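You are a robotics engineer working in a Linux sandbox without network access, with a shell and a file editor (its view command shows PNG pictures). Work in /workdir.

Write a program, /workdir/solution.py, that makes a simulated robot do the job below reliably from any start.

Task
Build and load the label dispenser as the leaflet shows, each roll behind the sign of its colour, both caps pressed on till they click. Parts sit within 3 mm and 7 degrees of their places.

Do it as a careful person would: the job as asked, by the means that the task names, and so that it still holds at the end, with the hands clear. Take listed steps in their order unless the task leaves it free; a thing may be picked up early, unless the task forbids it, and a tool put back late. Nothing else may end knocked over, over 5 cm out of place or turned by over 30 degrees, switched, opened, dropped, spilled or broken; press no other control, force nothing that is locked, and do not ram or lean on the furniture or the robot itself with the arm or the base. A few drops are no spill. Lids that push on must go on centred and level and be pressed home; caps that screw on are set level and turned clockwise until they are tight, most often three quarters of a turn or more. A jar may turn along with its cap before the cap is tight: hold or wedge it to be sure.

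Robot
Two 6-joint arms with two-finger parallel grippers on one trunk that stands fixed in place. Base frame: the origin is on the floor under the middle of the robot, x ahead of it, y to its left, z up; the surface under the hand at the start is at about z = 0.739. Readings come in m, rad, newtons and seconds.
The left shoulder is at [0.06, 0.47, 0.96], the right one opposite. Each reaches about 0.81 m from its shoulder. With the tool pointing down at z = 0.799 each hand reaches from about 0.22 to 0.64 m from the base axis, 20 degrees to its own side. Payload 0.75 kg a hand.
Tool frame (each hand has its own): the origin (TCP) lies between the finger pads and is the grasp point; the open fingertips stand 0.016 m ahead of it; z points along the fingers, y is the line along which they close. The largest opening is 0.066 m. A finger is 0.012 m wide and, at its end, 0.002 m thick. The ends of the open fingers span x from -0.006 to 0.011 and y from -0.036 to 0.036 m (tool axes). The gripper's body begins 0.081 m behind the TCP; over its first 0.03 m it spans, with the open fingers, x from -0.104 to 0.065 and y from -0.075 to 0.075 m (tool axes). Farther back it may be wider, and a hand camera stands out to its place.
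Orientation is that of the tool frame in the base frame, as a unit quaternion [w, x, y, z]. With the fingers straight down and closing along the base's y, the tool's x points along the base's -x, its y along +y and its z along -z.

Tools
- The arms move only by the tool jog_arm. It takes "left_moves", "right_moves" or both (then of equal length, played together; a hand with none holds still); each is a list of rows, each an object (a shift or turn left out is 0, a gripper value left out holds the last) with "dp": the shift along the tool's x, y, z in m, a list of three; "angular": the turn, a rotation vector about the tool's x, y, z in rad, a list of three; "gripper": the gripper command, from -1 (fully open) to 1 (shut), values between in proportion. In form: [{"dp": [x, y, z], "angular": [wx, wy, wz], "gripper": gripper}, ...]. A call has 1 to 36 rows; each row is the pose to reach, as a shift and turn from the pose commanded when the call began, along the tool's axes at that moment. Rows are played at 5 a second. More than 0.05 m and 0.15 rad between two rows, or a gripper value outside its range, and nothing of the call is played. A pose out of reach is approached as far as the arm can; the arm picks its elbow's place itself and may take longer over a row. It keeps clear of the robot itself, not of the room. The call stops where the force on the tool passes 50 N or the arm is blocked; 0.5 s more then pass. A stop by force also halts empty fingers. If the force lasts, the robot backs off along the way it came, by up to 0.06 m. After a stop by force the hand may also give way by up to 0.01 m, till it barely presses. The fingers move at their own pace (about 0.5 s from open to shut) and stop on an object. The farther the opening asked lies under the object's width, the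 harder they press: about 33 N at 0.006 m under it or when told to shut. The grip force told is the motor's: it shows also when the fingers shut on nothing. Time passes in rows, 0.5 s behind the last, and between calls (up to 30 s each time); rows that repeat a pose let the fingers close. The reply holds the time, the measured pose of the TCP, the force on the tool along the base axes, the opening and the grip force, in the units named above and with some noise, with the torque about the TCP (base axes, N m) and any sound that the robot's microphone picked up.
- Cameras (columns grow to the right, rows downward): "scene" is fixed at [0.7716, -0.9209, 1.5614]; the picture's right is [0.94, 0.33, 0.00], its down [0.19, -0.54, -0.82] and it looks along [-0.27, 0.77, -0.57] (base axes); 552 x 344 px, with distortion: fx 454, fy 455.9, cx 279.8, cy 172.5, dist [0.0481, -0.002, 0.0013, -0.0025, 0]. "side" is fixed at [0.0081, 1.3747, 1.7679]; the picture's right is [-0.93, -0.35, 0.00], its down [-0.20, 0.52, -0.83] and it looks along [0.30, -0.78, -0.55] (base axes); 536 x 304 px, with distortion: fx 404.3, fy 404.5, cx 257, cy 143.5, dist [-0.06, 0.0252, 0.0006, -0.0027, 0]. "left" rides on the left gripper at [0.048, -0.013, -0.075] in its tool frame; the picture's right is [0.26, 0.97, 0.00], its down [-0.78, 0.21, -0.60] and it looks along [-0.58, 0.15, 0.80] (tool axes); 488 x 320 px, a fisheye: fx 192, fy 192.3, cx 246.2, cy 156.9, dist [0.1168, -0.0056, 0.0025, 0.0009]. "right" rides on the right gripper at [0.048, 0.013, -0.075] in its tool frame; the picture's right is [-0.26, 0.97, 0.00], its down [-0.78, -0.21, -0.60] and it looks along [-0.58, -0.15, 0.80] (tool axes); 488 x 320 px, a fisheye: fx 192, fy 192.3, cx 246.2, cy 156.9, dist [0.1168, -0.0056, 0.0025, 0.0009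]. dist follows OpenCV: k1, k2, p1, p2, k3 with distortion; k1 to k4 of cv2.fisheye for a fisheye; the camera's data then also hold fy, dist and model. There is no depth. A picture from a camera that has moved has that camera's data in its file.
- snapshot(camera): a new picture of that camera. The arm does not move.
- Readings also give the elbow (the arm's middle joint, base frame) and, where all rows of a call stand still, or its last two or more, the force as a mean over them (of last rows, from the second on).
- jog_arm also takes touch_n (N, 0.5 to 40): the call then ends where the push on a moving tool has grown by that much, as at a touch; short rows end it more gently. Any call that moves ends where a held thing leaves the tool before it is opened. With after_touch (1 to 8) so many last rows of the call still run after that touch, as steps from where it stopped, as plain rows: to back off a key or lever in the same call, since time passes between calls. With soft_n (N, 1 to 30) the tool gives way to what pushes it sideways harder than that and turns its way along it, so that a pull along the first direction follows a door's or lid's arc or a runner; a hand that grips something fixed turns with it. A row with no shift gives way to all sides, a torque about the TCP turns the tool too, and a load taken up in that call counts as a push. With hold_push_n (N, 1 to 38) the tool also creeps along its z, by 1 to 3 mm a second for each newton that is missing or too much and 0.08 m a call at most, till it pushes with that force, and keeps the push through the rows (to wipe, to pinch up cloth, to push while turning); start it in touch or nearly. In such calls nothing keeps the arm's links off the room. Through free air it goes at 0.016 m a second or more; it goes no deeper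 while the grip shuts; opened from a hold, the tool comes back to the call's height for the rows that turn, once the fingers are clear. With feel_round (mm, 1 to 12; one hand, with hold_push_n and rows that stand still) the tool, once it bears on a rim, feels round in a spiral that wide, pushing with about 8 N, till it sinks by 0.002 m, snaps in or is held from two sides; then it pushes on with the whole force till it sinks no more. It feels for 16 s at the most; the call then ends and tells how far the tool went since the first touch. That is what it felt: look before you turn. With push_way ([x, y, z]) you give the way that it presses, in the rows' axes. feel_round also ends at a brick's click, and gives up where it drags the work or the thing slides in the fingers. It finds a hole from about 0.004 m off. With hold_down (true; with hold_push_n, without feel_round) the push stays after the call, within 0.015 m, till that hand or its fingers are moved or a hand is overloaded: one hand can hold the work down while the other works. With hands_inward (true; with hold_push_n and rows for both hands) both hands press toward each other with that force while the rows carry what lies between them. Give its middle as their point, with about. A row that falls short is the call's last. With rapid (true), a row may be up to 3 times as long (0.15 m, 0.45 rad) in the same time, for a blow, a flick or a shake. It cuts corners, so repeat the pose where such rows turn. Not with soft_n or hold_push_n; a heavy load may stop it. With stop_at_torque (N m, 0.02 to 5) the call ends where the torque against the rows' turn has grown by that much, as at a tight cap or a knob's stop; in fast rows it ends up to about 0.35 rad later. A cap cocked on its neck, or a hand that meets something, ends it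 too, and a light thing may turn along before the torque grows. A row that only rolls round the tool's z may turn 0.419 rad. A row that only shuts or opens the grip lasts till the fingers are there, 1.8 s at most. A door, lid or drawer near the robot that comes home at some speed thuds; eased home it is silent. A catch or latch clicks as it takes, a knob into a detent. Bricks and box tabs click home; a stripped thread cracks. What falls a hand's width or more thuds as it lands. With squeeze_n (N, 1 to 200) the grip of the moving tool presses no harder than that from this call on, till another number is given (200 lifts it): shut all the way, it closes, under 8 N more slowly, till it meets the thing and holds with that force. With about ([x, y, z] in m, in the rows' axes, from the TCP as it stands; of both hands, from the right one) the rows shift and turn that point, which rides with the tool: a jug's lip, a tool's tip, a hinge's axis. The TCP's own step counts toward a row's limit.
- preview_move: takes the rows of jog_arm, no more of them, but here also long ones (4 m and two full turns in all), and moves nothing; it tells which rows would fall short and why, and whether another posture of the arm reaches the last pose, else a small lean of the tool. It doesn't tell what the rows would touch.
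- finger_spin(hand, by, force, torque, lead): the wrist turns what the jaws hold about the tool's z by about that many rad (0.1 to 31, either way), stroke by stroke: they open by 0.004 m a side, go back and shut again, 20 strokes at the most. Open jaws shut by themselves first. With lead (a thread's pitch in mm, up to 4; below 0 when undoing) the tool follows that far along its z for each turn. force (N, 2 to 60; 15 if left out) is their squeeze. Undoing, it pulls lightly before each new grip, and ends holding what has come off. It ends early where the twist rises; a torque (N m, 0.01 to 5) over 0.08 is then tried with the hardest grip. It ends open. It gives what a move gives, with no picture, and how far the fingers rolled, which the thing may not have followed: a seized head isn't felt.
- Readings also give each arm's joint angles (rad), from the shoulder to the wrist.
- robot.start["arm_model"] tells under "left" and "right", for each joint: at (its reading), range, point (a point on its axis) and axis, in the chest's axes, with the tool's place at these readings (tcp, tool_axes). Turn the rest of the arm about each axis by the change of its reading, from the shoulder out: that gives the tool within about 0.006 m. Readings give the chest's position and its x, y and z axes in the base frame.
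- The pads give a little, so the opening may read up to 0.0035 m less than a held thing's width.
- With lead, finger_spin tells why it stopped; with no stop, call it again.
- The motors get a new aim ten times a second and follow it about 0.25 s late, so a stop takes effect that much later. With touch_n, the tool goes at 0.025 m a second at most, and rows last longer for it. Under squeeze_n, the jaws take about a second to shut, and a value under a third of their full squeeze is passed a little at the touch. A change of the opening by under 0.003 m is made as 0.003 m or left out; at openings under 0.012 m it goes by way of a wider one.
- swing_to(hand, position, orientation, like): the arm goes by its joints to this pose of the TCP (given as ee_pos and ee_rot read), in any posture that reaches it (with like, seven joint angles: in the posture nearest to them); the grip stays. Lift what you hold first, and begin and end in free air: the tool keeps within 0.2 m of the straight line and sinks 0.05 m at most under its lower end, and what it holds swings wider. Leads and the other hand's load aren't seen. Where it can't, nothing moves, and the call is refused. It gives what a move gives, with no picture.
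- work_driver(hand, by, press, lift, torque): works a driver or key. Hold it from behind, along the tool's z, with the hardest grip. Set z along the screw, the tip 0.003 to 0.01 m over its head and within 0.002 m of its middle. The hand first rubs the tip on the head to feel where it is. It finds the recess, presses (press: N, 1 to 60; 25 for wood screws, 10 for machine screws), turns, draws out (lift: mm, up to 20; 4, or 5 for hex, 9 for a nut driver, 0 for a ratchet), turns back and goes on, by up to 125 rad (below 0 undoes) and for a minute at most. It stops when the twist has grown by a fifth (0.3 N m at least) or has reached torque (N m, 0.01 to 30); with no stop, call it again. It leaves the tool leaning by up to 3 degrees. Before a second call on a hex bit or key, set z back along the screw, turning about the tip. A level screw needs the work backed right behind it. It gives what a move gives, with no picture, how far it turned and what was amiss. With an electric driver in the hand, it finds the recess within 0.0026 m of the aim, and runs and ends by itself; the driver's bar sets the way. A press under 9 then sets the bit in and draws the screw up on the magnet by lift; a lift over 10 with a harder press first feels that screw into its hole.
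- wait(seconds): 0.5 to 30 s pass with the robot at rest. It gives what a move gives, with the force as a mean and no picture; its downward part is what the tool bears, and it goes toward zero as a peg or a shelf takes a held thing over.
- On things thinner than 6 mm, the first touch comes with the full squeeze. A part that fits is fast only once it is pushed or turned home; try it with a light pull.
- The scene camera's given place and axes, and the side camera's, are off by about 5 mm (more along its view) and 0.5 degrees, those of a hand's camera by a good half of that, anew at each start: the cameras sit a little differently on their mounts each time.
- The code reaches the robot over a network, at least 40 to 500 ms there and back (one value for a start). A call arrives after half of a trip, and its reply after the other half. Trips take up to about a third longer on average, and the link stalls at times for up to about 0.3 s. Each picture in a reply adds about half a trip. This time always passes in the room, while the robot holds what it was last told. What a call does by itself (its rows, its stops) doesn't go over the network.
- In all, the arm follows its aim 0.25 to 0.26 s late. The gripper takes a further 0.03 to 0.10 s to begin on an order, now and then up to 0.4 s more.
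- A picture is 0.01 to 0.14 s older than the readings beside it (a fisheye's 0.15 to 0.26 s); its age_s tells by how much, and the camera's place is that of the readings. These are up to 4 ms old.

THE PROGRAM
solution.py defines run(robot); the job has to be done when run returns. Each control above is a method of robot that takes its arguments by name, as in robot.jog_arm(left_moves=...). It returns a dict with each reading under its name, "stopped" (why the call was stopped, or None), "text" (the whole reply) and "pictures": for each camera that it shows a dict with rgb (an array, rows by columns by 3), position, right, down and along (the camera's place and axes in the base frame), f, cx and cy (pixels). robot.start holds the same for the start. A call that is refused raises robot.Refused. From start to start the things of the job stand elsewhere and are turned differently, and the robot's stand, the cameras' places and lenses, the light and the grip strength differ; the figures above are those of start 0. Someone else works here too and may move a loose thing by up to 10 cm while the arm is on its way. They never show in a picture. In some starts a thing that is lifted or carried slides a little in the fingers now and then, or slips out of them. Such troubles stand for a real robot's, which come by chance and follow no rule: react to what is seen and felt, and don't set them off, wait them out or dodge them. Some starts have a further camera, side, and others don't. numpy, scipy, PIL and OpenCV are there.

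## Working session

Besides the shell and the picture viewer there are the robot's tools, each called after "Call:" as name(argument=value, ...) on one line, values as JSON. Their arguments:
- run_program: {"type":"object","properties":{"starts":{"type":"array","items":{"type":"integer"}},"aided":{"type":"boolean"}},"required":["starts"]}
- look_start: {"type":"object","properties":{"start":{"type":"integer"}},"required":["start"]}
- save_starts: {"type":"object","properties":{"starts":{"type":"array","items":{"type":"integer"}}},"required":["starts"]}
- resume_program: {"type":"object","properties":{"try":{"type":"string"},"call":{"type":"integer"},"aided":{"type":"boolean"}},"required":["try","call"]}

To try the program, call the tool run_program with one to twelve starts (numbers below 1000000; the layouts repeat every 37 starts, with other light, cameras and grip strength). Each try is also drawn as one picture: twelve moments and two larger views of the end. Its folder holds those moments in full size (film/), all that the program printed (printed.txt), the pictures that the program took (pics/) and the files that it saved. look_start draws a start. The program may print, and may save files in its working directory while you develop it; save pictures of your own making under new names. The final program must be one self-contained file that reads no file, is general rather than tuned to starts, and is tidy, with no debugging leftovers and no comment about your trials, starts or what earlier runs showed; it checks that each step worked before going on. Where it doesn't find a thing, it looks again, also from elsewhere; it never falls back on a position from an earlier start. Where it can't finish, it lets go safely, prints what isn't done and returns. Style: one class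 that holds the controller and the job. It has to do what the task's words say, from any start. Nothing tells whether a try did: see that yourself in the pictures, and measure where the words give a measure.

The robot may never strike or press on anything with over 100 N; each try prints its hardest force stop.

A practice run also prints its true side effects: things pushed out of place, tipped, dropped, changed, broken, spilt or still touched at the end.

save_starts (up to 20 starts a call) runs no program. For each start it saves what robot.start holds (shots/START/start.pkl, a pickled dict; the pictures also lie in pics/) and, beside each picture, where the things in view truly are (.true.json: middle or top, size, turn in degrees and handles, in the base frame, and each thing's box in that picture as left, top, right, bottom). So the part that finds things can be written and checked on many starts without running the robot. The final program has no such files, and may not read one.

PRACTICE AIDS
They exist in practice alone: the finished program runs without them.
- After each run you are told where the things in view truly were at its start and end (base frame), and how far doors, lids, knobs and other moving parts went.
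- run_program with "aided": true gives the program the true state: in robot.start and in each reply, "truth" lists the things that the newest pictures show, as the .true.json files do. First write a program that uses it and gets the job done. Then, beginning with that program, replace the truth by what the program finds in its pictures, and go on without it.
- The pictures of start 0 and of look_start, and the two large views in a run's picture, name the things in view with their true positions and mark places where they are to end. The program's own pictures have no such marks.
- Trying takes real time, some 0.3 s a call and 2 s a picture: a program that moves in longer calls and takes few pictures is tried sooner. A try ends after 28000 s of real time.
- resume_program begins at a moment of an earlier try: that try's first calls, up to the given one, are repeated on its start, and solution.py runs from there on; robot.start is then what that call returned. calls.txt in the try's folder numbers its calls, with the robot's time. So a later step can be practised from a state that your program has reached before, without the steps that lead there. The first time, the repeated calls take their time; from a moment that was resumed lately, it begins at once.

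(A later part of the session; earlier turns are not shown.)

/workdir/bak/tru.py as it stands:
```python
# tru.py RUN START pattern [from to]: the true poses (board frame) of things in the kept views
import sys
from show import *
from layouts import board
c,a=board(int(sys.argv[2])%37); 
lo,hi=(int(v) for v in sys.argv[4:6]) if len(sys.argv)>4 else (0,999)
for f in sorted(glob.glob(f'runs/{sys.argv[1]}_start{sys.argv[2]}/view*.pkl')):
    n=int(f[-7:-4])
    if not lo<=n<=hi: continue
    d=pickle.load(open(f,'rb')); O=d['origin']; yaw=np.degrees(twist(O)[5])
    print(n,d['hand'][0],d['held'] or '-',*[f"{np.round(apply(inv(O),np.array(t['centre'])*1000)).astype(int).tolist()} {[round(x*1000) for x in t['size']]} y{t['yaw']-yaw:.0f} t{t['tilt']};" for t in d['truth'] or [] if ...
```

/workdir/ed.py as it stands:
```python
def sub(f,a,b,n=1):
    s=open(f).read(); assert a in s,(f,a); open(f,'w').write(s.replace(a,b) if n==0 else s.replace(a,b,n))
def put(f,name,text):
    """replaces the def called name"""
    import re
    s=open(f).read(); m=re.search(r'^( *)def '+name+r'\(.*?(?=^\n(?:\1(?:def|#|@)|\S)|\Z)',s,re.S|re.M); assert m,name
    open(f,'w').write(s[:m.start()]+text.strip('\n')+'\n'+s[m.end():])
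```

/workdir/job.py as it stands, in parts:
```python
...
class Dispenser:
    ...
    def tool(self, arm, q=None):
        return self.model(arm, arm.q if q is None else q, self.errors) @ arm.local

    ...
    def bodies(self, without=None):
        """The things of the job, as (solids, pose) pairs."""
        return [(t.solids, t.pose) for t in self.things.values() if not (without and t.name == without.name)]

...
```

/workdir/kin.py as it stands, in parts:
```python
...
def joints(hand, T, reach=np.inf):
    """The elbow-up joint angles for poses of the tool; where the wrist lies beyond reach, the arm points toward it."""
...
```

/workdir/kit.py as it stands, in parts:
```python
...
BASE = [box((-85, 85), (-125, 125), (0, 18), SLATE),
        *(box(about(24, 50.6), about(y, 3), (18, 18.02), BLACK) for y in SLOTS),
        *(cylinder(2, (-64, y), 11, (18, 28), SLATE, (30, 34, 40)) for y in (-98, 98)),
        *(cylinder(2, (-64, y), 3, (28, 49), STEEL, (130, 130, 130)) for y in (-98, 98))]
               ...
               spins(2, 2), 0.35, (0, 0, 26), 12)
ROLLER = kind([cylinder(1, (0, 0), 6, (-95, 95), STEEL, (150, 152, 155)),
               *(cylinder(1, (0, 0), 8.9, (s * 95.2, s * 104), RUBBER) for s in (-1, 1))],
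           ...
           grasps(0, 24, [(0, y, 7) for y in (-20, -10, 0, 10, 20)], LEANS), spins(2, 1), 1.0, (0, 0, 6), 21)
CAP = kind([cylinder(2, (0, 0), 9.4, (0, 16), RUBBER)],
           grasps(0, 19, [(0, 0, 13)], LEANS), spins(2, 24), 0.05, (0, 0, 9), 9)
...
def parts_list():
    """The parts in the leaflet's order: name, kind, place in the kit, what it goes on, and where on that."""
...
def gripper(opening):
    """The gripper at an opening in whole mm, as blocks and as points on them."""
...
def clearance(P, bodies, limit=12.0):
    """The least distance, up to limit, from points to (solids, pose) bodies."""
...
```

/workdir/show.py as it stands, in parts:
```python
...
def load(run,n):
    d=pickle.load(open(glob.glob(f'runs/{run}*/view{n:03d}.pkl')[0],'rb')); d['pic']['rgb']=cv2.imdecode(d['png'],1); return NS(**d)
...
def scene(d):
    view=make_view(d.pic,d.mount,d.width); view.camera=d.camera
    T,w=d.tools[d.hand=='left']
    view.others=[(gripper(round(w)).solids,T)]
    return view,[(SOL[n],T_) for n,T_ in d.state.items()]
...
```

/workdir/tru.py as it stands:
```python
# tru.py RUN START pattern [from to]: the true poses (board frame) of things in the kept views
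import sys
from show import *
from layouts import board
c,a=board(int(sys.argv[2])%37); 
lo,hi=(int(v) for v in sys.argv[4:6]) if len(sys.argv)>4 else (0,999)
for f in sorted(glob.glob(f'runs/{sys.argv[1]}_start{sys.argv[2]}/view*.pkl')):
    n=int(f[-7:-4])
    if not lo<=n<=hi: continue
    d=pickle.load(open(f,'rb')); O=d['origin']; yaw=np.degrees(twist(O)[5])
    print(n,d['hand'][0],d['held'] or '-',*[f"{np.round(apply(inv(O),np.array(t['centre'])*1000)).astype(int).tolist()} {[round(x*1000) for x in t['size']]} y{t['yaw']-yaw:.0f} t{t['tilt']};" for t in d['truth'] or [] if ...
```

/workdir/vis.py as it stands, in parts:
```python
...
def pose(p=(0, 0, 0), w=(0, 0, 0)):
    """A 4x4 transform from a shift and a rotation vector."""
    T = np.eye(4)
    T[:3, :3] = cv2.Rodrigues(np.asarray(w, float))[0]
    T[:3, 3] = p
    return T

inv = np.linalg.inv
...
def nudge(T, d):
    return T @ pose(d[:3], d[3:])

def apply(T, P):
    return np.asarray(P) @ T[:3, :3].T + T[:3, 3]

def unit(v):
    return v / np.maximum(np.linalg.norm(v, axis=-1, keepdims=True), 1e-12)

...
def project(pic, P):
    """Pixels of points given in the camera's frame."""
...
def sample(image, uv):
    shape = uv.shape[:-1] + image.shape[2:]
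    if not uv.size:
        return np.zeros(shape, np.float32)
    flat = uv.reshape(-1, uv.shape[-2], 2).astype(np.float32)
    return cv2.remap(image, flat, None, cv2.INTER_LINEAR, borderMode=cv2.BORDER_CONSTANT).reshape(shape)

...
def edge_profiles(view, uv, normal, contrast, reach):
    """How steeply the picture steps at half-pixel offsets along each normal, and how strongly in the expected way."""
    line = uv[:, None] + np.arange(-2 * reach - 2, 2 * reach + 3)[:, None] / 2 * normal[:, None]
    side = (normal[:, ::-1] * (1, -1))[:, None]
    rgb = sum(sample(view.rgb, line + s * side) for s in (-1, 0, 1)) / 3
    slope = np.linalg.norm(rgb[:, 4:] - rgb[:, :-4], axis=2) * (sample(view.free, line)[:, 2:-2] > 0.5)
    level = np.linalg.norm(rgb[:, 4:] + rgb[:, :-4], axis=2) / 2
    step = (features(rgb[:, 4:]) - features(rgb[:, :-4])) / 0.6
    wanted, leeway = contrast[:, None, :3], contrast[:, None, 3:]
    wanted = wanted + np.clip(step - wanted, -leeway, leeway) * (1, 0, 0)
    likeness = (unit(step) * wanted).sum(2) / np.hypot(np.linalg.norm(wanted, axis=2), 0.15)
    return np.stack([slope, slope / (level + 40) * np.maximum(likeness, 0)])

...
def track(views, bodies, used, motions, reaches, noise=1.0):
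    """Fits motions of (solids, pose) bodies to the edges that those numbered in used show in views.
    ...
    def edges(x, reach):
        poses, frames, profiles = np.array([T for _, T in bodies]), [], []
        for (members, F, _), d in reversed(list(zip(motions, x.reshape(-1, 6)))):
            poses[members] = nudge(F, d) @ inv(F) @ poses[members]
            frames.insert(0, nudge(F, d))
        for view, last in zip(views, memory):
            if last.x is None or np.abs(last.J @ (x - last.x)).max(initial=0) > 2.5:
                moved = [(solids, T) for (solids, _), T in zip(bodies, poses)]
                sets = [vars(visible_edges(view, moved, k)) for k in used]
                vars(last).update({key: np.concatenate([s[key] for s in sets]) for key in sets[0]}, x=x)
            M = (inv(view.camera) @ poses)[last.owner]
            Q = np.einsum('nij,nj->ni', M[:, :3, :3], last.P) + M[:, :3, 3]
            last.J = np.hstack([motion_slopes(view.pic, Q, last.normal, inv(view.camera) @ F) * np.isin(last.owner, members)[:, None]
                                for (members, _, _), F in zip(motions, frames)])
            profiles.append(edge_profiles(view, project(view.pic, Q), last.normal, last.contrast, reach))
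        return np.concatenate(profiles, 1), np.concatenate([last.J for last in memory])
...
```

```bash
cd /workdir && awk '$1>=450 && $1<=512' runs/014_start19/log.txt | grep -v ' look ' | cut -c1-250; grep -A1 -e ' look ' runs/014_start3/log.txt | awk '$1>=170 && $1<=229' | cut -c1-130
```

```text
450     sight right cap True 89 0.78 [1.5 -0.0 0.4 | -5 -7 -0] at [-23.4 -98.1 40.3 | -5 -8 1]
450   SEAT right cap True [1.4 0.0 0.4 | -5 -7 -0]
450 plan yellow roll 0.0s cost 2.4 right at [ 0.  0. 28.] dir [19.5  0. ] cam 87
455     sight yellow roll True 126 0.99 [0.8 -0.2 0.9 | 2 0 0] at [85.8 -350.2 35.4 | 2 0 0]
456     settle [0.8 0.6 1.5 | -5 -2 3]
457     sight yellow roll True 145 0.94 [-0.2 -0.1 0.5 | 1 0 -1] at [85.6 -350.3 35.9 | 2 0 -1]
459     settle [1.2 0.3 1.1 | -3 -3 -2] [0.9 0.5 1.1 | 1 -0 1]
462     sight yellow roll True 126 0.85 [0.1 0.0 -1.0 | -4 -6 -1] at [84.2 -352.2 59.0 | -9 10 -6]
462   TOOK yellow roll w 45.2 slip [1.5 0.2 0.2 | 4 -6 0]
462 plan yellow roll 0.0s cost 1.9 right at [ 1.3  0.  28.2] dir [19.3 -0.4] cam 87
466     sight yellow roll True 253 0.85 [-3.5 -0.1 0.4 | 10 110 -2] at [62.6 2.7 120.0 | 16 -266 17]
469     sight yellow roll True 256 0.71 [-0.5 0.1 -0.3 | 9 -5 4] at [53.9 -8.7 106.6 | 14 -164 5]
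473     settle [-8.1 -9.0 -3.8 | 5 0 8] [-8.7 -10.3 -4.5 | 2 6 1] [-8.7 -10.3 -4.5 | 2 6 1] [-10.6 -8.7 -2.5 | -6 -1 1]
477   LOWER 13:(-8.4 -7.4 13.5 F-1) 9:(-7.6 -5.3 13.4 F11) 6:(-6.3 -5.6 13.0 F10) P2_11:(-9.8 -11.7 13.3 F-2)  -8 8 1]
479     sight yellow roll True 242 0.77 [-0.8 0.0 -0.6 | 4 -8 3] at [53.2 -11.5 95.6 | -4 -161 -3]
479   RISE 15.0 [-7.8 -11.8 14.9 | -3 0 2]
483     sight yellow roll True 246 0.78 [0.9 0.0 -0.4 | -3 5 1] at [53.5 -11.4 100.2 | -8 -169 -5]
487     settle [-6.1 -8.8 0.4 | 4 -5 2] [-10.2 -8.4 -4.7 | -5 6 1] [-9.1 -8.2 -2.7 | -0 2 -0] [-7.9 -8.4 -3.1 | 1 -4 3]
491   LOWER 12:(-7.6 -7.8 16.4 F-1) 9:(-6.8 -5.7 13.1 F8) 6:(-5.0 -8.0 12.4 F1) P2_10:(-10.1 -11.6 13.2 F-1)  -5 8 0]
493     sight yellow roll True 249 0.78 [-1.9 -0.0 -1.0 | -3 43 0] at [53.2 -11.4 95.8 | -9 -209 -2]
493   RISE 15.4 [-8.4 -11.6 15.2 | -9 -0 -1]
494 plan yellow roll 0.0s cost 2.0 right at [ 7.4  0.1 27.7] dir [23.9 -0.3] cam 88
499     sight yellow roll True 254 0.75 [-0.6 -0.1 0.3 | 5 3 0] at [62.2 1.7 119.2 | -1 -342 5]
502     sight yellow roll True 240 0.75 [0.3 0.1 -0.1 | 1 2 3] at [64.1 2.3 107.8 | 6 -352 -1]
506     settle [-0.3 1.0 0.6 | 6 -3 1] [1.0 -1.5 -4.0 | -3 3 -6] [-0.7 -3.5 -0.9 | -9 5 -1] [1.1 -0.5 5.8 | 7 -6 -4]
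510   LOWER 14:(-0.2 -0.7 10.3 F0) 11:(0.8 -0.6 12.4 F-1) 7:(0.8 -0.0 3.6 F2) 4:(-0.1 0.6 0.6 F-4)  1 2 3]
512     sight yellow roll True 220 0.8 [0.1 0.1 -0.6 | -12 11 -5] at [64.3 0.7 83.6 | -12 -358 4]
512   RISE 1.3 [0.8 0.3 1.0 | -12 -0 5]
170   look 58 l 900 0.89 [-0.2 -0.2 0.2 | -2 -1 -0] base [0.1 0.3 0.2 | -0 -0 -1] w 12.2
170     sight divider 4 True 106 0.74 [-0.4 -0.5 1.2 | 5 -7 4] at [63.8 89.8 7.4 | 5 -7 3]
173   look 59 l 663 0.84 [-0.3 -0.1 0.5 | 2 1 -1] base [0.2 1.2 0.2 | -0 -0 -0] w 42.3
173     sight far roller True 56 0.79 [-0.3 -0.3 -0.1 | 2 -0 3] at [-98.3 259.7 15.9 | 2 -0 3]
175   look 60 l 559 0.85 [-0.4 -0.0 -0.2 | -2 -2 1] base [-0.1 1.1 0.2 | -0 -0 -1] w 26.3
175     sight far roller True 51 0.88 [0.1 -0.3 -0.0 | 0 0 -1] at [-98.2 259.5 15.9 | 2 0 2]
179   look 61 l 384 0.9 [0.1 0.3 0.0 | 1 1 -0] base [0.1 1.1 0.2 | -0 -0 1] w 11.0
179     sight far roller True 26 0.92 [-0.8 -0.0 -1.0 | 1 4 5] at [-96.9 257.2 41.2 | 5 1 -14]
182   look 62 r 701 0.86 [-0.7 0.5 -0.4 | -1 1 1] base [0.2 -0.5 0.1 | -0 -0 -1] w 66.1
183   look 63 l 232 0.86 [0.4 0.1 -0.7 | -1 -3 -1] base [-0.2 -0.9 0.1 | -0 -0 1] w 11.0
183     sight far roller True 172 0.76 [0.2 -0.0 0.6 | -1 -7 -4] at [87.2 0.1 90.7 | -9 -781 -3]
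185   look 64 r 712 0.87 [-0.2 0.1 0.0 | 0 0 0] base [0.2 -0.5 0.1 | -0 -0 -1] w 66.1
186   look 65 l 209 1.0 [-0.1 -0.5 -0.3 | -1 -3 1] base [-0.4 -0.8 0.1 | -0 -0 -3] w 11.0
186     sight far roller True 175 0.67 [-0.1 0.0 -0.0 | -0 1 -2] at [89.1 0.6 76.1 | 4 -785 2]
193   look 66 r 685 0.84 [0.1 0.0 0.0 | -0 -0 -0] base [0.2 -0.4 0.1 | -0 -0 -1] w 66.1
194   look 67 l 97 0.94 [0.1 -0.1 0.4 | 8 2 -3] base [-1.5 -0.8 0.1 | -0 -0 4] w 11.0
194     sight far roller True 166 0.66 [0.3 -0.4 -1.1 | 0 3 1] at [88.1 3.1 56.7 | 21 -771 -1]
198   look 68 r 735 0.85 [-0.0 0.1 -0.0 | 1 -1 2] base [0.1 -0.6 0.1 | -0 -0 -0] w 66.1
199   look 69 l 160 0.86 [-0.2 0.9 -0.4 | -8 4 2] base [-0.3 -0.7 0.1 | -0 -0 1] w 19.1
199     sight far roller True 201 0.61 [0.7 1.8 -0.2 | -5 0 0] at [90.4 1.2 51.1 | -5 -0 2]
203   look 70 l 420 0.89 [0.2 -0.2 1.1 | 2 -1 2] base [-0.3 -0.7 0.1 | -0 -0 1] w 41.9
203     sight near roller True 59 0.75 [-0.3 0.2 -0.1 | -1 -0 -1] at [-42.3 260.2 15.9 | -1 -0 -1]
205   look 71 l 385 0.82 [0.0 0.1 -0.0 | -1 2 -0] base [-0.3 -0.7 0.1 | -0 -0 1] w 25.9
205     sight near roller True 62 0.83 [0.0 0.4 -0.0 | -0 -0 1] at [-42.2 260.6 15.9 | -2 -0 0]
211   look 72 l 375 0.84 [0.0 0.1 -0.3 | 1 -1 -2] base [-0.3 -0.7 0.1 | -0 -0 1] w 11.2
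211     sight near roller True 37 0.82 [-0.2 0.0 -0.3 | 0 5 -1] at [-41.3 261.2 42.3 | -3 -6 -7]
214   look 73 r 837 0.81 [0.3 -0.6 0.5 | 2 2 -2] base [-1.3 0.2 0.1 | -0 -0 -0] w 66.1
215   look 74 l 580 0.87 [-0.7 0.1 -0.1 | 4 -1 -1] base [-0.1 -0.0 0.1 | -0 -0 -2] w 11.2
215     sight near roller True 189 0.79 [3.2 -0.6 -1.5 | 1 3 -2] at [35.9 -1.6 94.3 | 1 -519 12]
217   look 75 r 836 0.81 [0.0 -0.0 0.0 | 0 -0 0] base [-1.3 0.0 0.1 | -0 -0 -0] w 66.1
218   look 76 l 425 0.85 [0.3 -0.1 -0.2 | -1 0 0] base [-0.2 0.3 0.1 | -0 -0 -1] w 11.2
218     sight near roller True 178 0.83 [-0.1 -0.1 -0.4 | 0 5 -1] at [36.5 0.6 75.0 | 2 -523 0]
223   look 77 r 814 0.77 [-0.0 -0.0 0.0 | -1 1 -0] base [-1.4 0.2 0.2 | -0 -0 0] w 66.1
224   look 78 l 287 0.87 [-0.0 0.3 0.2 | -2 -1 0] base [-0.1 0.4 0.1 | -1 -0 -2] w 11.2
224     sight near roller True 157 0.68 [0.1 -0.0 -0.4 | -0 8 2] at [36.6 0.7 57.6 | -5 -519 -9]
228   look 79 r 845 0.79 [0.0 0.1 0.1 | 1 -0 -0] base [-1.4 0.1 0.2 | -1 -0 -0] w 66.1
229   look 80 l 571 0.88 [0.0 -0.3 -0.1 | 2 1 0] base [-0.2 -0.1 0.2 | -1 -0 -2] w 19.1
229     sight near roller True 239 0.65 [-0.9 0.7 2.3 | -8 0 1] at [36.9 0.6 53.7 | -8 -0 -1]
```

```bash
cd /workdir && grep -e '^478 ' -e '^479 .*look' -e '^512 .*look' runs/014_start19/log.txt | cut -c1-40; cat > t_gap.py <<'E'
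import sys
from show import *
np.set_printoptions(suppress=True,precision=2,linewidth=200)
def seg(h,T):
    q=joints(h,T); M=pose(SHOULDER)@pose(w=(0,0,q[0]))@pose(w=(0,q[1],0)); e=apply(M,(60,0,300))*(1,-1 if h=='left' else 1,1); w=apply(T,(0,0,-HAND))
    return np.linspace(e,w,20)
out=[]
for f in sorted(glob.glob(f'runs/{sys.argv[1]}*/view*.pkl')):
    d=NS(**pickle.load(open(f,'rb'))); (A,a),(B,b)=d.tools
    c=clearance(apply(A,gripper(round(a)).points),[(gripper(round(b)).solids,B)],300.)
    L,R=(apply(inv(d.origin),seg(h,d.origin@T)) for h,T in(('left',A),('right',B)))
    f1=min(clearance(L,[(gripper(round(b)).solids,B)],300.),clearance(R,[(gripper(round(a)).solids,A)],300.))
    if d.held and (c<70 or f1<100): out.append(f'{f[-7:-4]}:{c:.0f}/{f1:.0f}')
print(*out)
E
python t_gap.py 014_start19;python t_gap.py 014_start3
```

```text
478   look 147 l 734 0.88 [0.0 -0.0 -0.0
479   look 148 r 749 0.8 [0.1 0.0 0.3 | 
512   look 158 r 580 0.9 [0.5 -0.3 0.2 |
011:55/163 012:30/157 014:50/164 015:50/164 016:50/156 017:50/156 018:50/147 019:50/147 026:53/163 027:30/157 029:50/164 030:50/164 031:51/156 032:51/156 033:51/147 034:51/147 041:51/154 042:27/145 044:32/156 045:32/156 046:30/149 047:30/149 048:26/143 049:26/143 055:38/158 056:38/158 057:37/159 058:37/159 059:43/161 060:43/161 068:65/220 069:65/220 070:55/212 071:55/212 079:69/227 080:69/227 081:65/221 082:65/221 090:58/210 091:58/210 092:47/201 093:47/201 101:64/218 102:64/218 103:54/212 104:54/212 112:68/199 113:68/199 114:52/183 115:52/183 121:70/229 122:70/229 125:66/210 126:66/210 132:56/176 133:56/176 134:52/168 135:52/168 136:51/161 137:51/161 155:68/207 156:68/207 157:63/198 158:63/198 165:64/244 166:37/228 168:53/176 169:53/176 170:49/174 171:49/174 172:40/173 173:40/173 179:40/162 180:40/162 181:36/149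 182:36/149 183:27/133 184:27/133 190:57/212 191:57/212 192:58/204 193:58/204 194:48/194 195:48/194 201:46/171 202:46/171 203:39/163 204:39/163 205:33/152 206:33/152 212:55/190 213:55/190 214:51/187 215:51/187 216:41/175 217:41/175
011:51/158 012:30/156 014:57/197 015:57/197 016:47/187 017:47/187 018:42/181 019:42/181 026:55/159 027:34/157 029:58/200 030:58/200 031:50/192 032:50/192 033:47/185 034:47/185 055:70/171 056:70/171 062:47/195 063:47/195 064:46/189 065:46/189 066:48/184 067:48/184 073:56/189 074:56/189 075:52/181 076:52/181 077:52/174 078:52/174 084:44/183 085:44/183 086:41/170 087:41/170 088:42/152 089:42/152 095:37/154 096:37/154 097:38/144 098:38/144 099:39/134 100:39/134 106:46/181 107:46/181 108:40/168 109:40/168 110:43/158 111:43/158
```

```bash
cd /workdir && python - <<'E'
from show import *
np.set_printoptions(suppress=True,precision=3,linewidth=200)
for n in (142,144,146,148,150,152,154,156,158):
    d=load('014_start19',n); print(n,d.call,d.hand,joints('right',d.origin@d.tools[1][0]))
for c in (462,494):
    st=pickle.load(open(f'runs/014_start19/state_{c}.pkl','rb')); a=st['arms'][1]; print(a.q,st['errors'][21:27]); print(a.learnt)
E
```

```text
142 462 right [ 0.129  0.514  1.627 -0.126  0.672 -2.841]
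144 466 right [ 0.776  1.025  0.504 -0.384  1.274 -2.246]
146 469 right [ 0.751  1.055  0.458 -0.307  1.355 -2.287]
148 479 right [ 0.754  1.069  0.47  -0.329  1.346 -2.273]
150 483 right [ 0.757  1.067  0.461 -0.333  1.356 -2.275]
152 493 right [ 0.754  1.072  0.466 -0.329  1.345 -2.278]
154 499 right [ 0.791  1.039  0.494 -0.442  1.279 -2.22 ]
156 502 right [ 0.791  1.035  0.544 -0.453  1.23  -2.191]
158 512 right [ 0.789  1.049  0.597 -0.461  1.175 -2.169]
[ 0.123  0.502  1.643 -0.091  0.609 -2.816] [ 0.009  0.012 -0.011 -0.036  0.058 -0.021]
[[-0.001 -0.001 -0.     0.003 -0.001 -0.005]
 [-0.002 -0.     0.002  0.006  0.001 -0.008]
 [-0.002 -0.002 -0.003  0.007 -0.005 -0.01 ]]
[ 0.744  1.059  0.386 -0.294  1.35  -2.275] [ 0.009  0.013 -0.013 -0.036  0.06  -0.022]
[[ 0.    -0.003  0.002 -0.002 -0.003  0.001]
 [-0.    -0.004  0.012 -0.002  0.001  0.003]
 [-0.    -0.008 -0.005 -0.004 -0.013  0.001]]
```

```bash
cd /workdir && S=1.3 C=2 python show.py 014_start3 79 80 66 67
```

```text
(no output)
```

View /workdir/v/a.png

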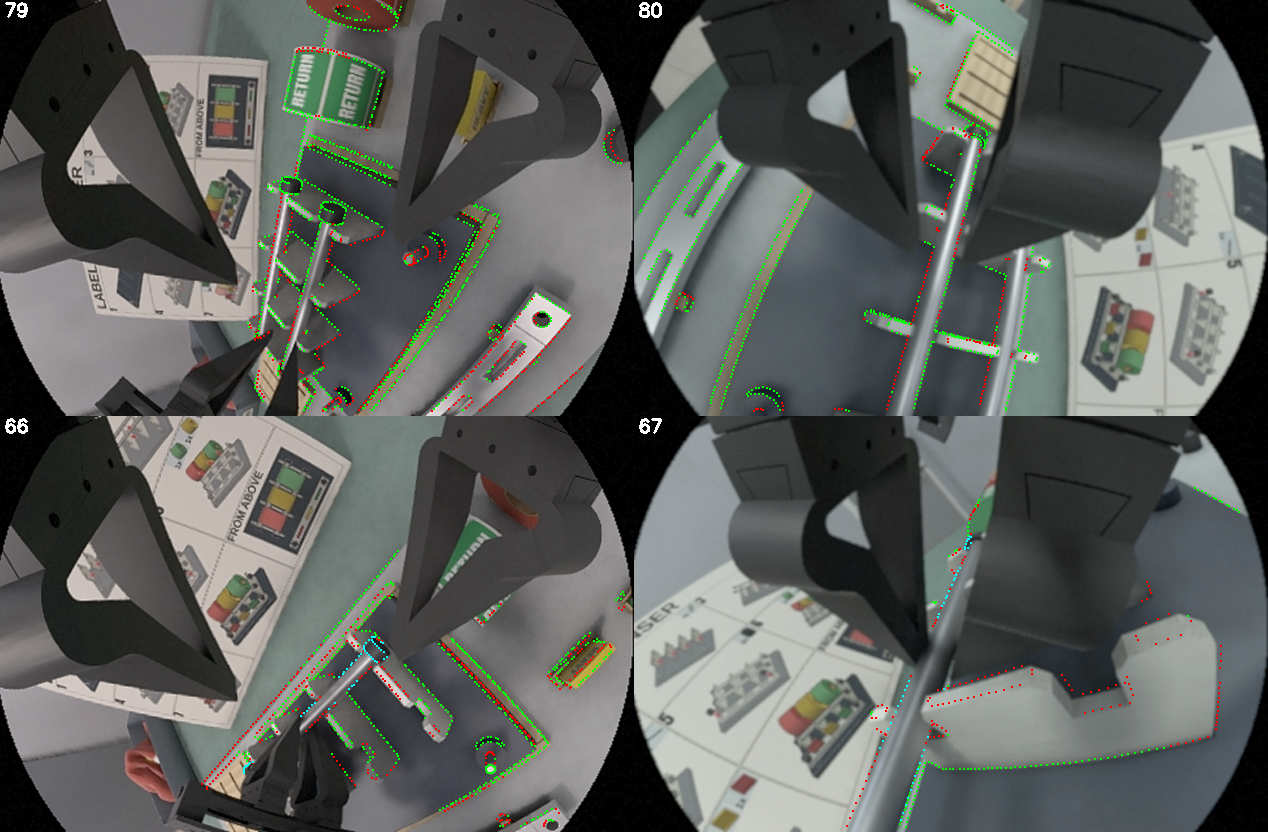

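```bash
cd /workdir && cat > collar.py <<'E'
from show import *
ims=[]; c=[]
for f in sorted(glob.glob('runs/01[34]*/view*.pkl')):
    d=NS(**pickle.load(open(f,'rb')))
    for n,x in (('far roller',-98),('near roller',-42)):
        if np.abs(d.state[n][:3,3]-(x,260,16)).max()>2 or d.hand!='left': continue
        for s in (-1,1):
            p=np.array([x,260+s*100,16.]); v=d.camera[:3,3]-p; uv=project(d.pic,apply(inv(d.camera),p))
            if 20<uv[1]<300 and 30<uv[0]<450: c.append((np.linalg.norm(v)+4*abs(v[1]),f,x,s,v))
c.sort(key=lambda t:t[0])
for _,f,x,s,v in c:
    d=load(f.split('/')[1],int(f[-7:-4])); view,_=scene(d)
    u=unit(np.cross(v,(0,1,0))); Y,A=np.meshgrid(np.arange(84,112,.125),np.arange(-13,13,.125))
    P=np.array([x,260,16.])+A[...,None]*u+Y[...,None]*np.array([0,s,0]); uv=project(d.pic,apply(inv(d.camera),P))
    if sample(view.free,uv).mean()<.9: continue
    im=cv2.remap(d.pic['rgb'][:,:,::-1].copy(),uv.astype(np.float32),None,cv2.INTER_CUBIC); im=(255*(im/255.)**.7).astype(np.uint8)
    for y in (90,95,100,105): im[:12,(y-84)*8]=im[-12:,(y-84)*8]=im[100:108,(y-84)*8]=(0,0,255)
    cv2.putText(im,f'{s} {v[1]*s:.0f}/{np.linalg.norm(v):.0f}',(2,25),0,.45,(0,255,255)); ims.append(im)
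    if len(ims)==10: break
cv2.imwrite('v/a.png',np.vstack([np.hstack(ims[:5]),np.hstack(ims[5:])]))
E
python collar.py; python tru.py 014 3 roller 78 81 | cut -c1-200
```

```text
78 l near roller [85, 2, 51] [208, 18, 18] y-90 t0; [33, 3, 55] [208, 18, 18] y-90 t30;
79 r - [85, 2, 51] [208, 18, 18] y-90 t0; [33, 4, 51] [208, 18, 18] y-90 t23;
80 l - [85, 2, 51] [208, 18, 18] y-90 t0; [33, 4, 51] [208, 18, 18] y-90 t23;
81 r - [85, 3, 51] [208, 18, 18] y-90 t0; [33, 4, 51] [208, 18, 18] y-90 t23;
```

View /workdir/v/a.png

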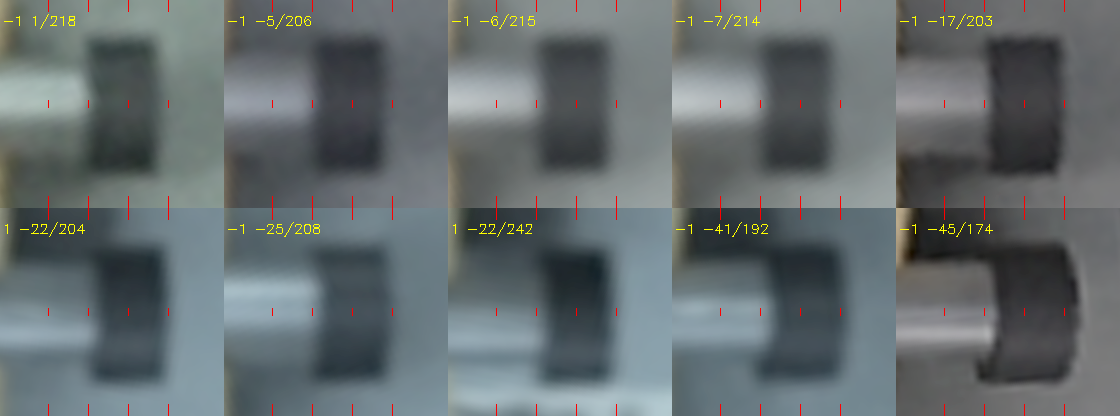

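```bash
cd /workdir && cat > err.py <<'E'
# err.py RUN : true end poses relative to the places (gauge: the true base), beside what the program believed
import sys,pickle,glob
from job import *
np.set_printoptions(suppress=True,precision=1,linewidth=200)
def records(run):
    f=open(run+'/truth.pkl','rb'); out=[]
    while True:
        try: out.append(pickle.load(f))
        except EOFError: return out
NAME={'divider':'divider plate','roller':'roller','bar':'guide bar','cap':'push cap','roll':'sticker roll','sign':'lane sign'}
MID={'divider':27.5,'roller':0,'bar':6,'cap':9,'roll':0,'sign':17.5}
key=lambda n: 'divider' if 'div' in n else n.split()[-1]
def gauge(R):
    """true board frame from the parts at rest in the first records"""
    pts={}
    for _,_,_,truth,O,_ in R[:14]:
        for t in truth or []:
            p=np.array(t['centre'])*1000
            for n,k,s,*_ in parts_list():
                if key(n) in('divider','sign','bar') and NAME[key(n)]==t['name'] and np.linalg.norm(apply(R[13][4],np.add(s,(0,0,MID[key(n)])))-p)<20: pts[n]=(np.add(s,(0,0,MID[key(n)])),p)
    A,B=(np.array([v[i] for v in pts.values()]) for i in (0,1)); a,b=A-A.mean(0),B-B.mean(0)
    yaw=np.arctan2((a[:,0]*b[:,1]-a[:,1]*b[:,0]).sum(),(a[:,:2]*b[:,:2]).sum())
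    return pose(B.mean(0),(0,0,yaw))@pose(-A.mean(0))
if __name__=='__main__':
  for run in sorted(glob.glob(f'runs/{sys.argv[1]}*')):
    R=records(run); G=gauge(R); last={}
    for c,_,_,truth,O,state in R:
        for n,T in state.items():
            if n=='board': continue
            m=apply(T,(0,0,MID[key(n)] if n!='base' else 24.5))
            c_=[apply(inv(G),np.array(t['centre'])*1000) for t in truth or [] if t['name']==(NAME[key(n)] if n!='base' else 'dispenser base')]
            if c_:
                p=min(c_,key=lambda p:np.linalg.norm(p-m))
                if np.linalg.norm(p-m)<20:
                    last[n]=(p,m)
                    if len(sys.argv)>2 and sys.argv[2]==n and int(sys.argv[3])<=c<=int(sys.argv[4]): print(c,p,m-p)
    if len(sys.argv)>2: continue
    b=last['base'][0]-(0,0,24.5); o=f'{run[5:]} base {b-(40,0,0)} believed-true {last["base"][1]-last["base"][0]}\n'
    for n,k,s,anchor,place in parts_list():
        if n in last:
            want=b+place+(0,0,MID[key(n)])+(np.array((-64,0,28)) if anchor!='base' else 0)
            e=last[n][0]-want
            if np.linalg.norm(e)>float(__import__('os').environ.get('E',1.8)): o+=f'  {n} {e}{last[n][1]-last[n][0]}'
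    print(o)
E
E=0 python err.py 014; python err.py 014_start3 'near roller' 200 240
```

```text
014_start19 base [-0.2 -0.1  0.1] believed-true [-0.6  0.9 -0.2]
  divider 1 [-0.2  0.5  0. ][ 0.2  0.7 -0.1]  divider 2 [ 0.4 -0.2  0. ][-0.5  1.3  0.1]  divider 3 [ 0.8 -0.   0. ][-1.   1.2  0.1]  divider 4 [0.3 0.1 0. ][-1.2  1.   0.6]  far roller [ 1.   1.9 -0.8][-0.8 -0.1  0.4]  near roller [-0.3  3.8 -0.8][-1.3 -0.7  0.5]  guide bar [ 0.7  1.2 -0.5][-0.9 -0.6  0.7]  left cap [ 0.4  0.5 -0.5][-1.1  0.1  1. ]  right cap [ 0.2 -0.1 -0.5][0.8 0.8 0.6]  yellow roll [ 0.1 -0.2 -1.8][-0.3  1.1  2.3]  red roll [ 0.6 -1.  -0.8][-1.4  1.5  1.9]  green roll [-0.5  0.6 -1.8][-1.2  0.8  1.5]  red sign [0.3 0.4 0. ][-0.8 -0.3 -0.2]  yellow sign [0.7 1.2 0. ][-0.  -0.6 -0.1]  green sign [1.3 1.1 0. ][-0.9 -0.5  2.3]
014_start3 base [-0.5 -0.3 -0.1] believed-true [-2.2  0.   0. ]
  divider 1 [0.5 0.5 0. ][-2.3 -0.   0.9]  divider 2 [ 0.2 -0.3  0. ][-2.6  0.1  0.5]  divider 3 [ 0.9 -0.1  0. ][-3.6  0.1  0.6]  divider 4 [ 0.6 -0.   0. ][-4.  -0.4  1.2]  far roller [1.  1.7 0.2][-2.6  0.6 -0.4]  near roller [0.8 2.9 0.2][-4.  -2.2  2.1]  guide bar [-0.2  0.4  0.5][-0.7 -0.3 -0.8]  left cap [0.8 0.7 0.5][-3.6 -1.9 -0.3]  right cap [-0.2  0.2  2.5][-0.9 -1.6 -6.8]  yellow roll [  21.2 -349.7  -46.8][ 0.3 -0.  -0.9]  red roll [  21.1 -324.5  -46.8][ 0.4 -0.2 -0.9]  green roll [  21.  -120.2  -46.8][ 0.5  0.6 -0.9]  red sign [   4.2 -400.2  -31. ][0.3 0.5 0.1]  yellow sign [   4.4 -189.8  -31. ][0.  0.1 0.1]  green sign [   4.8 -204.9  -31. ][-0.3  0.3  0.1]
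203 [-42.3 259.5  16.4] [ 0.3  0.5 -0.4]
205 [-42.3 259.5  16.4] [ 0.   0.7 -0.5]
211 [-41.4 260.5  42.4] [ 0.2  0.4 -0.7]
214 [36.5  0.4 92.4] [-0.   0.1 -0.1]
215 [36.5  0.4 92.4] [-0.   0.1 -0.1]
217 [37.3  2.5 72.4] [-0.7 -1.9  2. ]
218 [37.3  2.5 72.4] [-0.7 -1.9  2. ]
223 [38.3  2.6 55.4] [-1.3 -1.9  2.1]
224 [38.3  2.6 55.4] [-1.3 -1.9  2.1]
228 [38.3  2.6 51.4] [-2.1 -1.7  4.9]
229 [38.3  2.6 51.4] [-2.1 -1.7  4.9]
233 [38.3  2.6 51.4] [-1.4 -2.   2.3]
235 [38.3  2.6 51.4] [-1.5 -1.7  2.2]
239 [38.3  2.6 51.4] [-1.6 -2.   2.2]
```

```bash
cd /workdir && for r in 014_start3 014_start19; do grep ' look ' runs/$r/log.txt | sed 's/[][|]/ /g' | awk '{x=$14;y=$15; if (x*x+y*y>1.7) printf "%s%s(%s,%s) ", $3,$4,x,y}'; echo; done; S=2.2 C=1 CROP=0,60,488,320 python show.py 014_start3 110 111
```

```text
10l(-1.3,0.1) 25l(-1.8,0.1) 28r(-1.4,-0.1) 50l(0.7,1.2) 67l(-1.5,-0.8) 73r(-1.3,0.2) 77r(-1.4,0.2) 79r(-1.4,0.1) 90l(-1.3,-0.4) 91r(-1.7,-0.2) 106l(-1.3,0.1) 107r(-2.4,0.2) 108l(-1.8,-0.1) 110l(-1.5,0.1) 111r(-2.7,-0.3) 
96l(-1.1,0.9) 97l(-1.3,1.2) 132l(-1.2,0.7) 161r(1.9,-0.0) 162r(2.1,0.1) 163r(2.0,-0.1) 164r(2.0,-0.1) 165l(2.0,-0.1) 166l(2.0,-0.1) 167l(2.0,-0.1) 176r(1.7,0.1) 177r(1.9,0.2) 178r(2.0,0.2) 204r(-1.3,-0.4) 205l(-1.3,-0.3) 
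```

View /workdir/v/a.png

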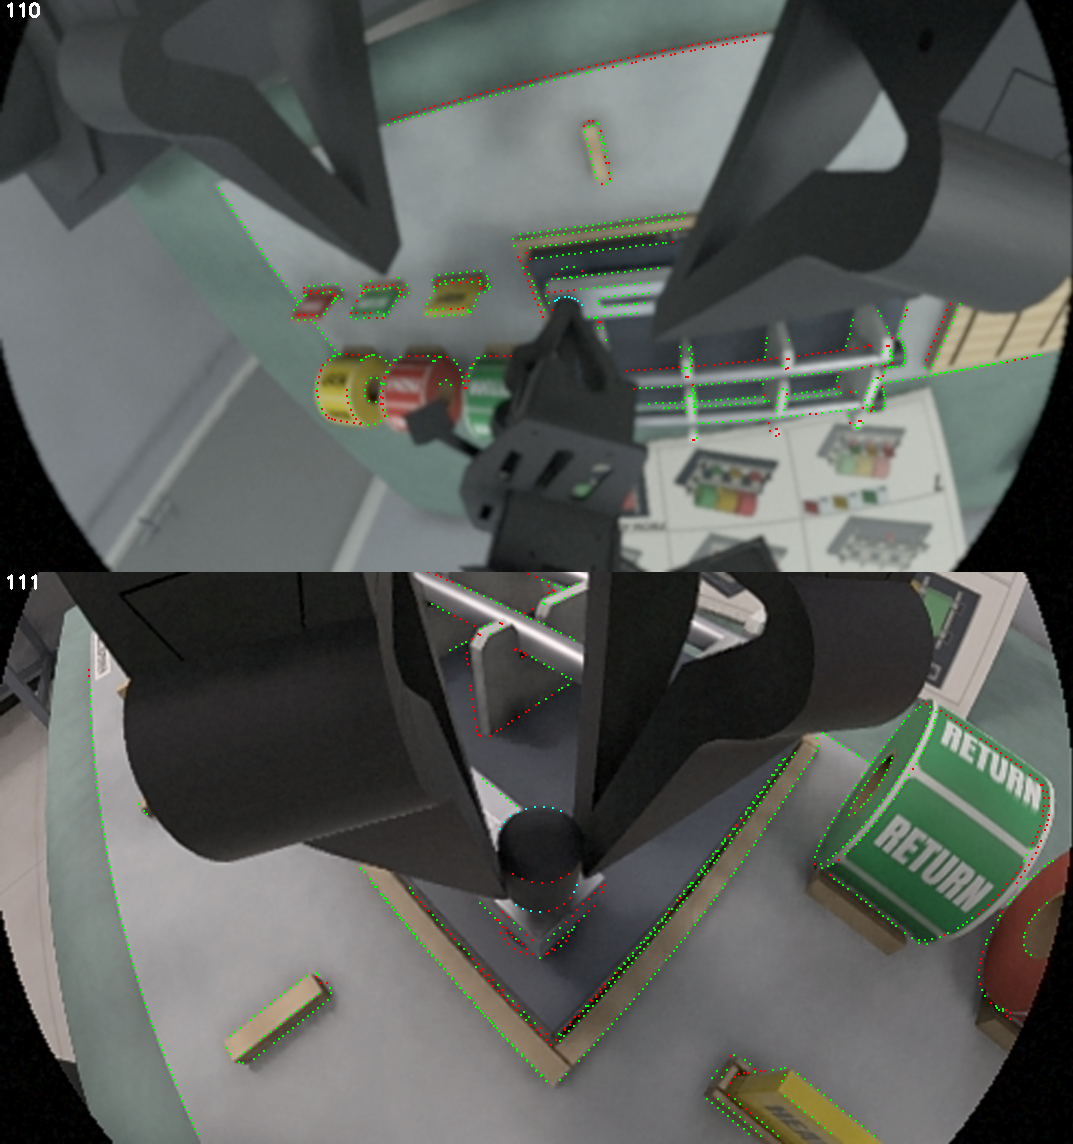

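```bash
cd /workdir && cat > bench2.py <<'E'
# how steady the base's place is over the views of a run
import sys,time,os
from show import *
from multiprocessing import Pool
M=int(os.environ.get('M',0)); BS=float(os.environ.get('BS',1.5))
def one(f):
    run=f.split('/')[1]; n=int(f[-7:-4]); d=load(run,n); rng=np.random.default_rng(n); view,bodies=scene(d); names=list(d.state)
    if np.linalg.norm(d.camera[:3,3]-(20,0,40))>260: return None
    B=pose((40,0,0)); used=[0,1]; mounted=[1]; bodies[1]=(BASE,B)
    for nm,kind,s,anchor,place in parts_list():
        k=names.index(nm); T=d.state[nm]
        if nm==d.held: continue
        if np.linalg.norm(T[:3,3]-s)<4 and nm.split()[-1] not in('roller','cap','roll'): used.append(k)
        elif anchor=='base' and np.linalg.norm(T[:3,3]-apply(B,place))<5:
            bodies[k]=(kind.solids,B@pose(place)); mounted.append(k)
            if M and 'div' in nm: used.append(k)
    sp=np.array([.9]*3+[.007]*3); tool=nudge(d.camera@inv(d.mount),rng.normal(size=6)*sp*.5); view.camera=tool@d.mount
    fit=track([view],bodies,used,[([k for k,nm in enumerate(names) if nm!=d.held],tool,np.diag(sp)),(mounted,B,np.diag([BS,BS,.1,.0005,.0005,BS/180]))],(3,2,2))
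    return np.r_[fit.twists[1][[0,1]],fit.twists[1][5]*100,fit.match,fit.seen,n]
t=time.time()
with Pool(2) as P:
  for run in sys.argv[1:]:
    R=np.array([r for r in P.map(one,sorted(glob.glob(f'runs/{run}/view*.pkl'))[7::3]) if r is not None]); e=R[:,:3]-np.median(R[:,:3],0)
    print(run,len(R),'med',np.median(R[:,:3],0).round(1),'sd',e.std(0).round(2),'max',abs(e).max(0).round(1),'match',R[:,3].min().round(2),np.median(R[:,3]).round(2),'worst',R[abs(e).max(1).argsort()[-3:],5])
print(time.time()-t)
E
export OMP_NUM_THREADS=1; RS="013_start1 013_start6 014_start3 014_start19"; python bench2.py $RS
python - <<'E'
from ed import *
sub('vis.py',"""    likeness = (unit(step) * wanted).sum(2) / np.hypot(np.linalg.norm(wanted, axis=2), 0.15)
    return np.stack([slope, slope / (level + 40) * np.maximum(likeness, 0)])""","""    size = np.hypot(np.linalg.norm(wanted, axis=2), 0.15)
    likeness = np.maximum((step * wanted).sum(2), 0) / np.maximum(np.linalg.norm(step, axis=2) * size, (step ** 2).sum(2) + 1e-6)
    return np.stack([slope, np.minimum(slope / (level + 40), 0.25) * likeness ** 2])""")
sub('kit.py',"(150, 152, 155))","(110, 112, 115), edges='')")
sub('kit.py',"9.4, (0, 16)","9.4, (0, 17.3)")
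sub('vis.py',"np.abs(last.J @ (x - last.x)).max(initial=0) > 2.5","(np.abs(last.J) @ np.abs(x - last.x)).max(initial=0) > 4")
E
python bench2.py $RS; M=1 python bench2.py $RS;  M=1 BS=0.4 python bench2.py $RS
```

```text
013_start1 20 med [0. 0. 0.] sd [0.61 0.51 0.3 ] max [1.9 1.9 1.2] match 0.79 0.9 worst [68. 62. 80.]
013_start6 19 med [0. 0. 0.] sd [0.35 0.22 0.15] max [0.8 0.7 0.5] match 0.0 0.89 worst [50. 47. 83.]
014_start3 25 med [-0. -0. -0.] sd [0.6  0.34 0.18] max [2.4 1.1 0.5] match 0.77 0.87 worst [ 65.  77. 107.]
014_start19 49 med [-0.1  0.   0. ] sd [0.4  0.33 0.24] max [1.2 1.  0.6] match 0.0 0.9 worst [218. 212.  74.]
3.399324417114258
013_start1 20 med [-0.  0.  0.] sd [0.47 0.31 0.33] max [1.  0.6 1.2] match 0.72 0.89 worst [68. 80. 92.]
013_start6 19 med [0. 0. 0.] sd [0.37 0.21 0.1 ] max [0.8 0.6 0.2] match 0.0 0.86 worst [50. 47. 83.]
014_start3 25 med [-0. -0. -0.] sd [0.41 0.36 0.18] max [1.3 1.1 0.5] match 0.63 0.86 worst [89. 65. 77.]
014_start19 49 med [-0.1  0.1  0. ] sd [0.44 0.32 0.22] max [1.5 1.  0.7] match 0.0 0.87 worst [218. 212.  74.]
3.1501450538635254
013_start1 20 med [-0.  -0.   0.1] sd [0.46 0.43 0.3 ] max [1.  1.4 1.1] match 0.7 0.84 worst [80. 92. 62.]
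013_start6 19 med [0. 0. 0.] sd [0.36 0.34 0.16] max [0.9 1.  0.4] match 0.0 0.85 worst [50. 83. 47.]
014_start3 25 med [-0.  0. -0.] sd [0.28 0.34 0.19] max [0.7 1.  0.5] match 0.64 0.84 worst [68. 26. 65.]
014_start19 49 med [-0.1  0.1  0. ] sd [0.43 0.27 0.25] max [1.4 0.7 0.7] match 0.0 0.85 worst [218. 212.  74.]
4.054393768310547
013_start1 20 med [-0. -0.  0.] sd [0.32 0.2  0.08] max [0.8 0.6 0.2] match 0.68 0.84 worst [62. 80. 68.]
013_start6 19 med [0. 0. 0.] sd [0.27 0.15 0.06] max [0.6 0.4 0.2] match 0.0 0.85 worst [50. 83. 47.]
014_start3 25 med [-0. -0. -0.] sd [0.2  0.21 0.08] max [0.4 0.5 0.2] match 0.62 0.84 worst [29. 83. 68.]
014_start19 49 med [-0.  0.  0.] sd [0.3  0.15 0.09] max [1.2 0.4 0.2] match 0.0 0.85 worst [137. 212.  74.]
3.912088632583618
```

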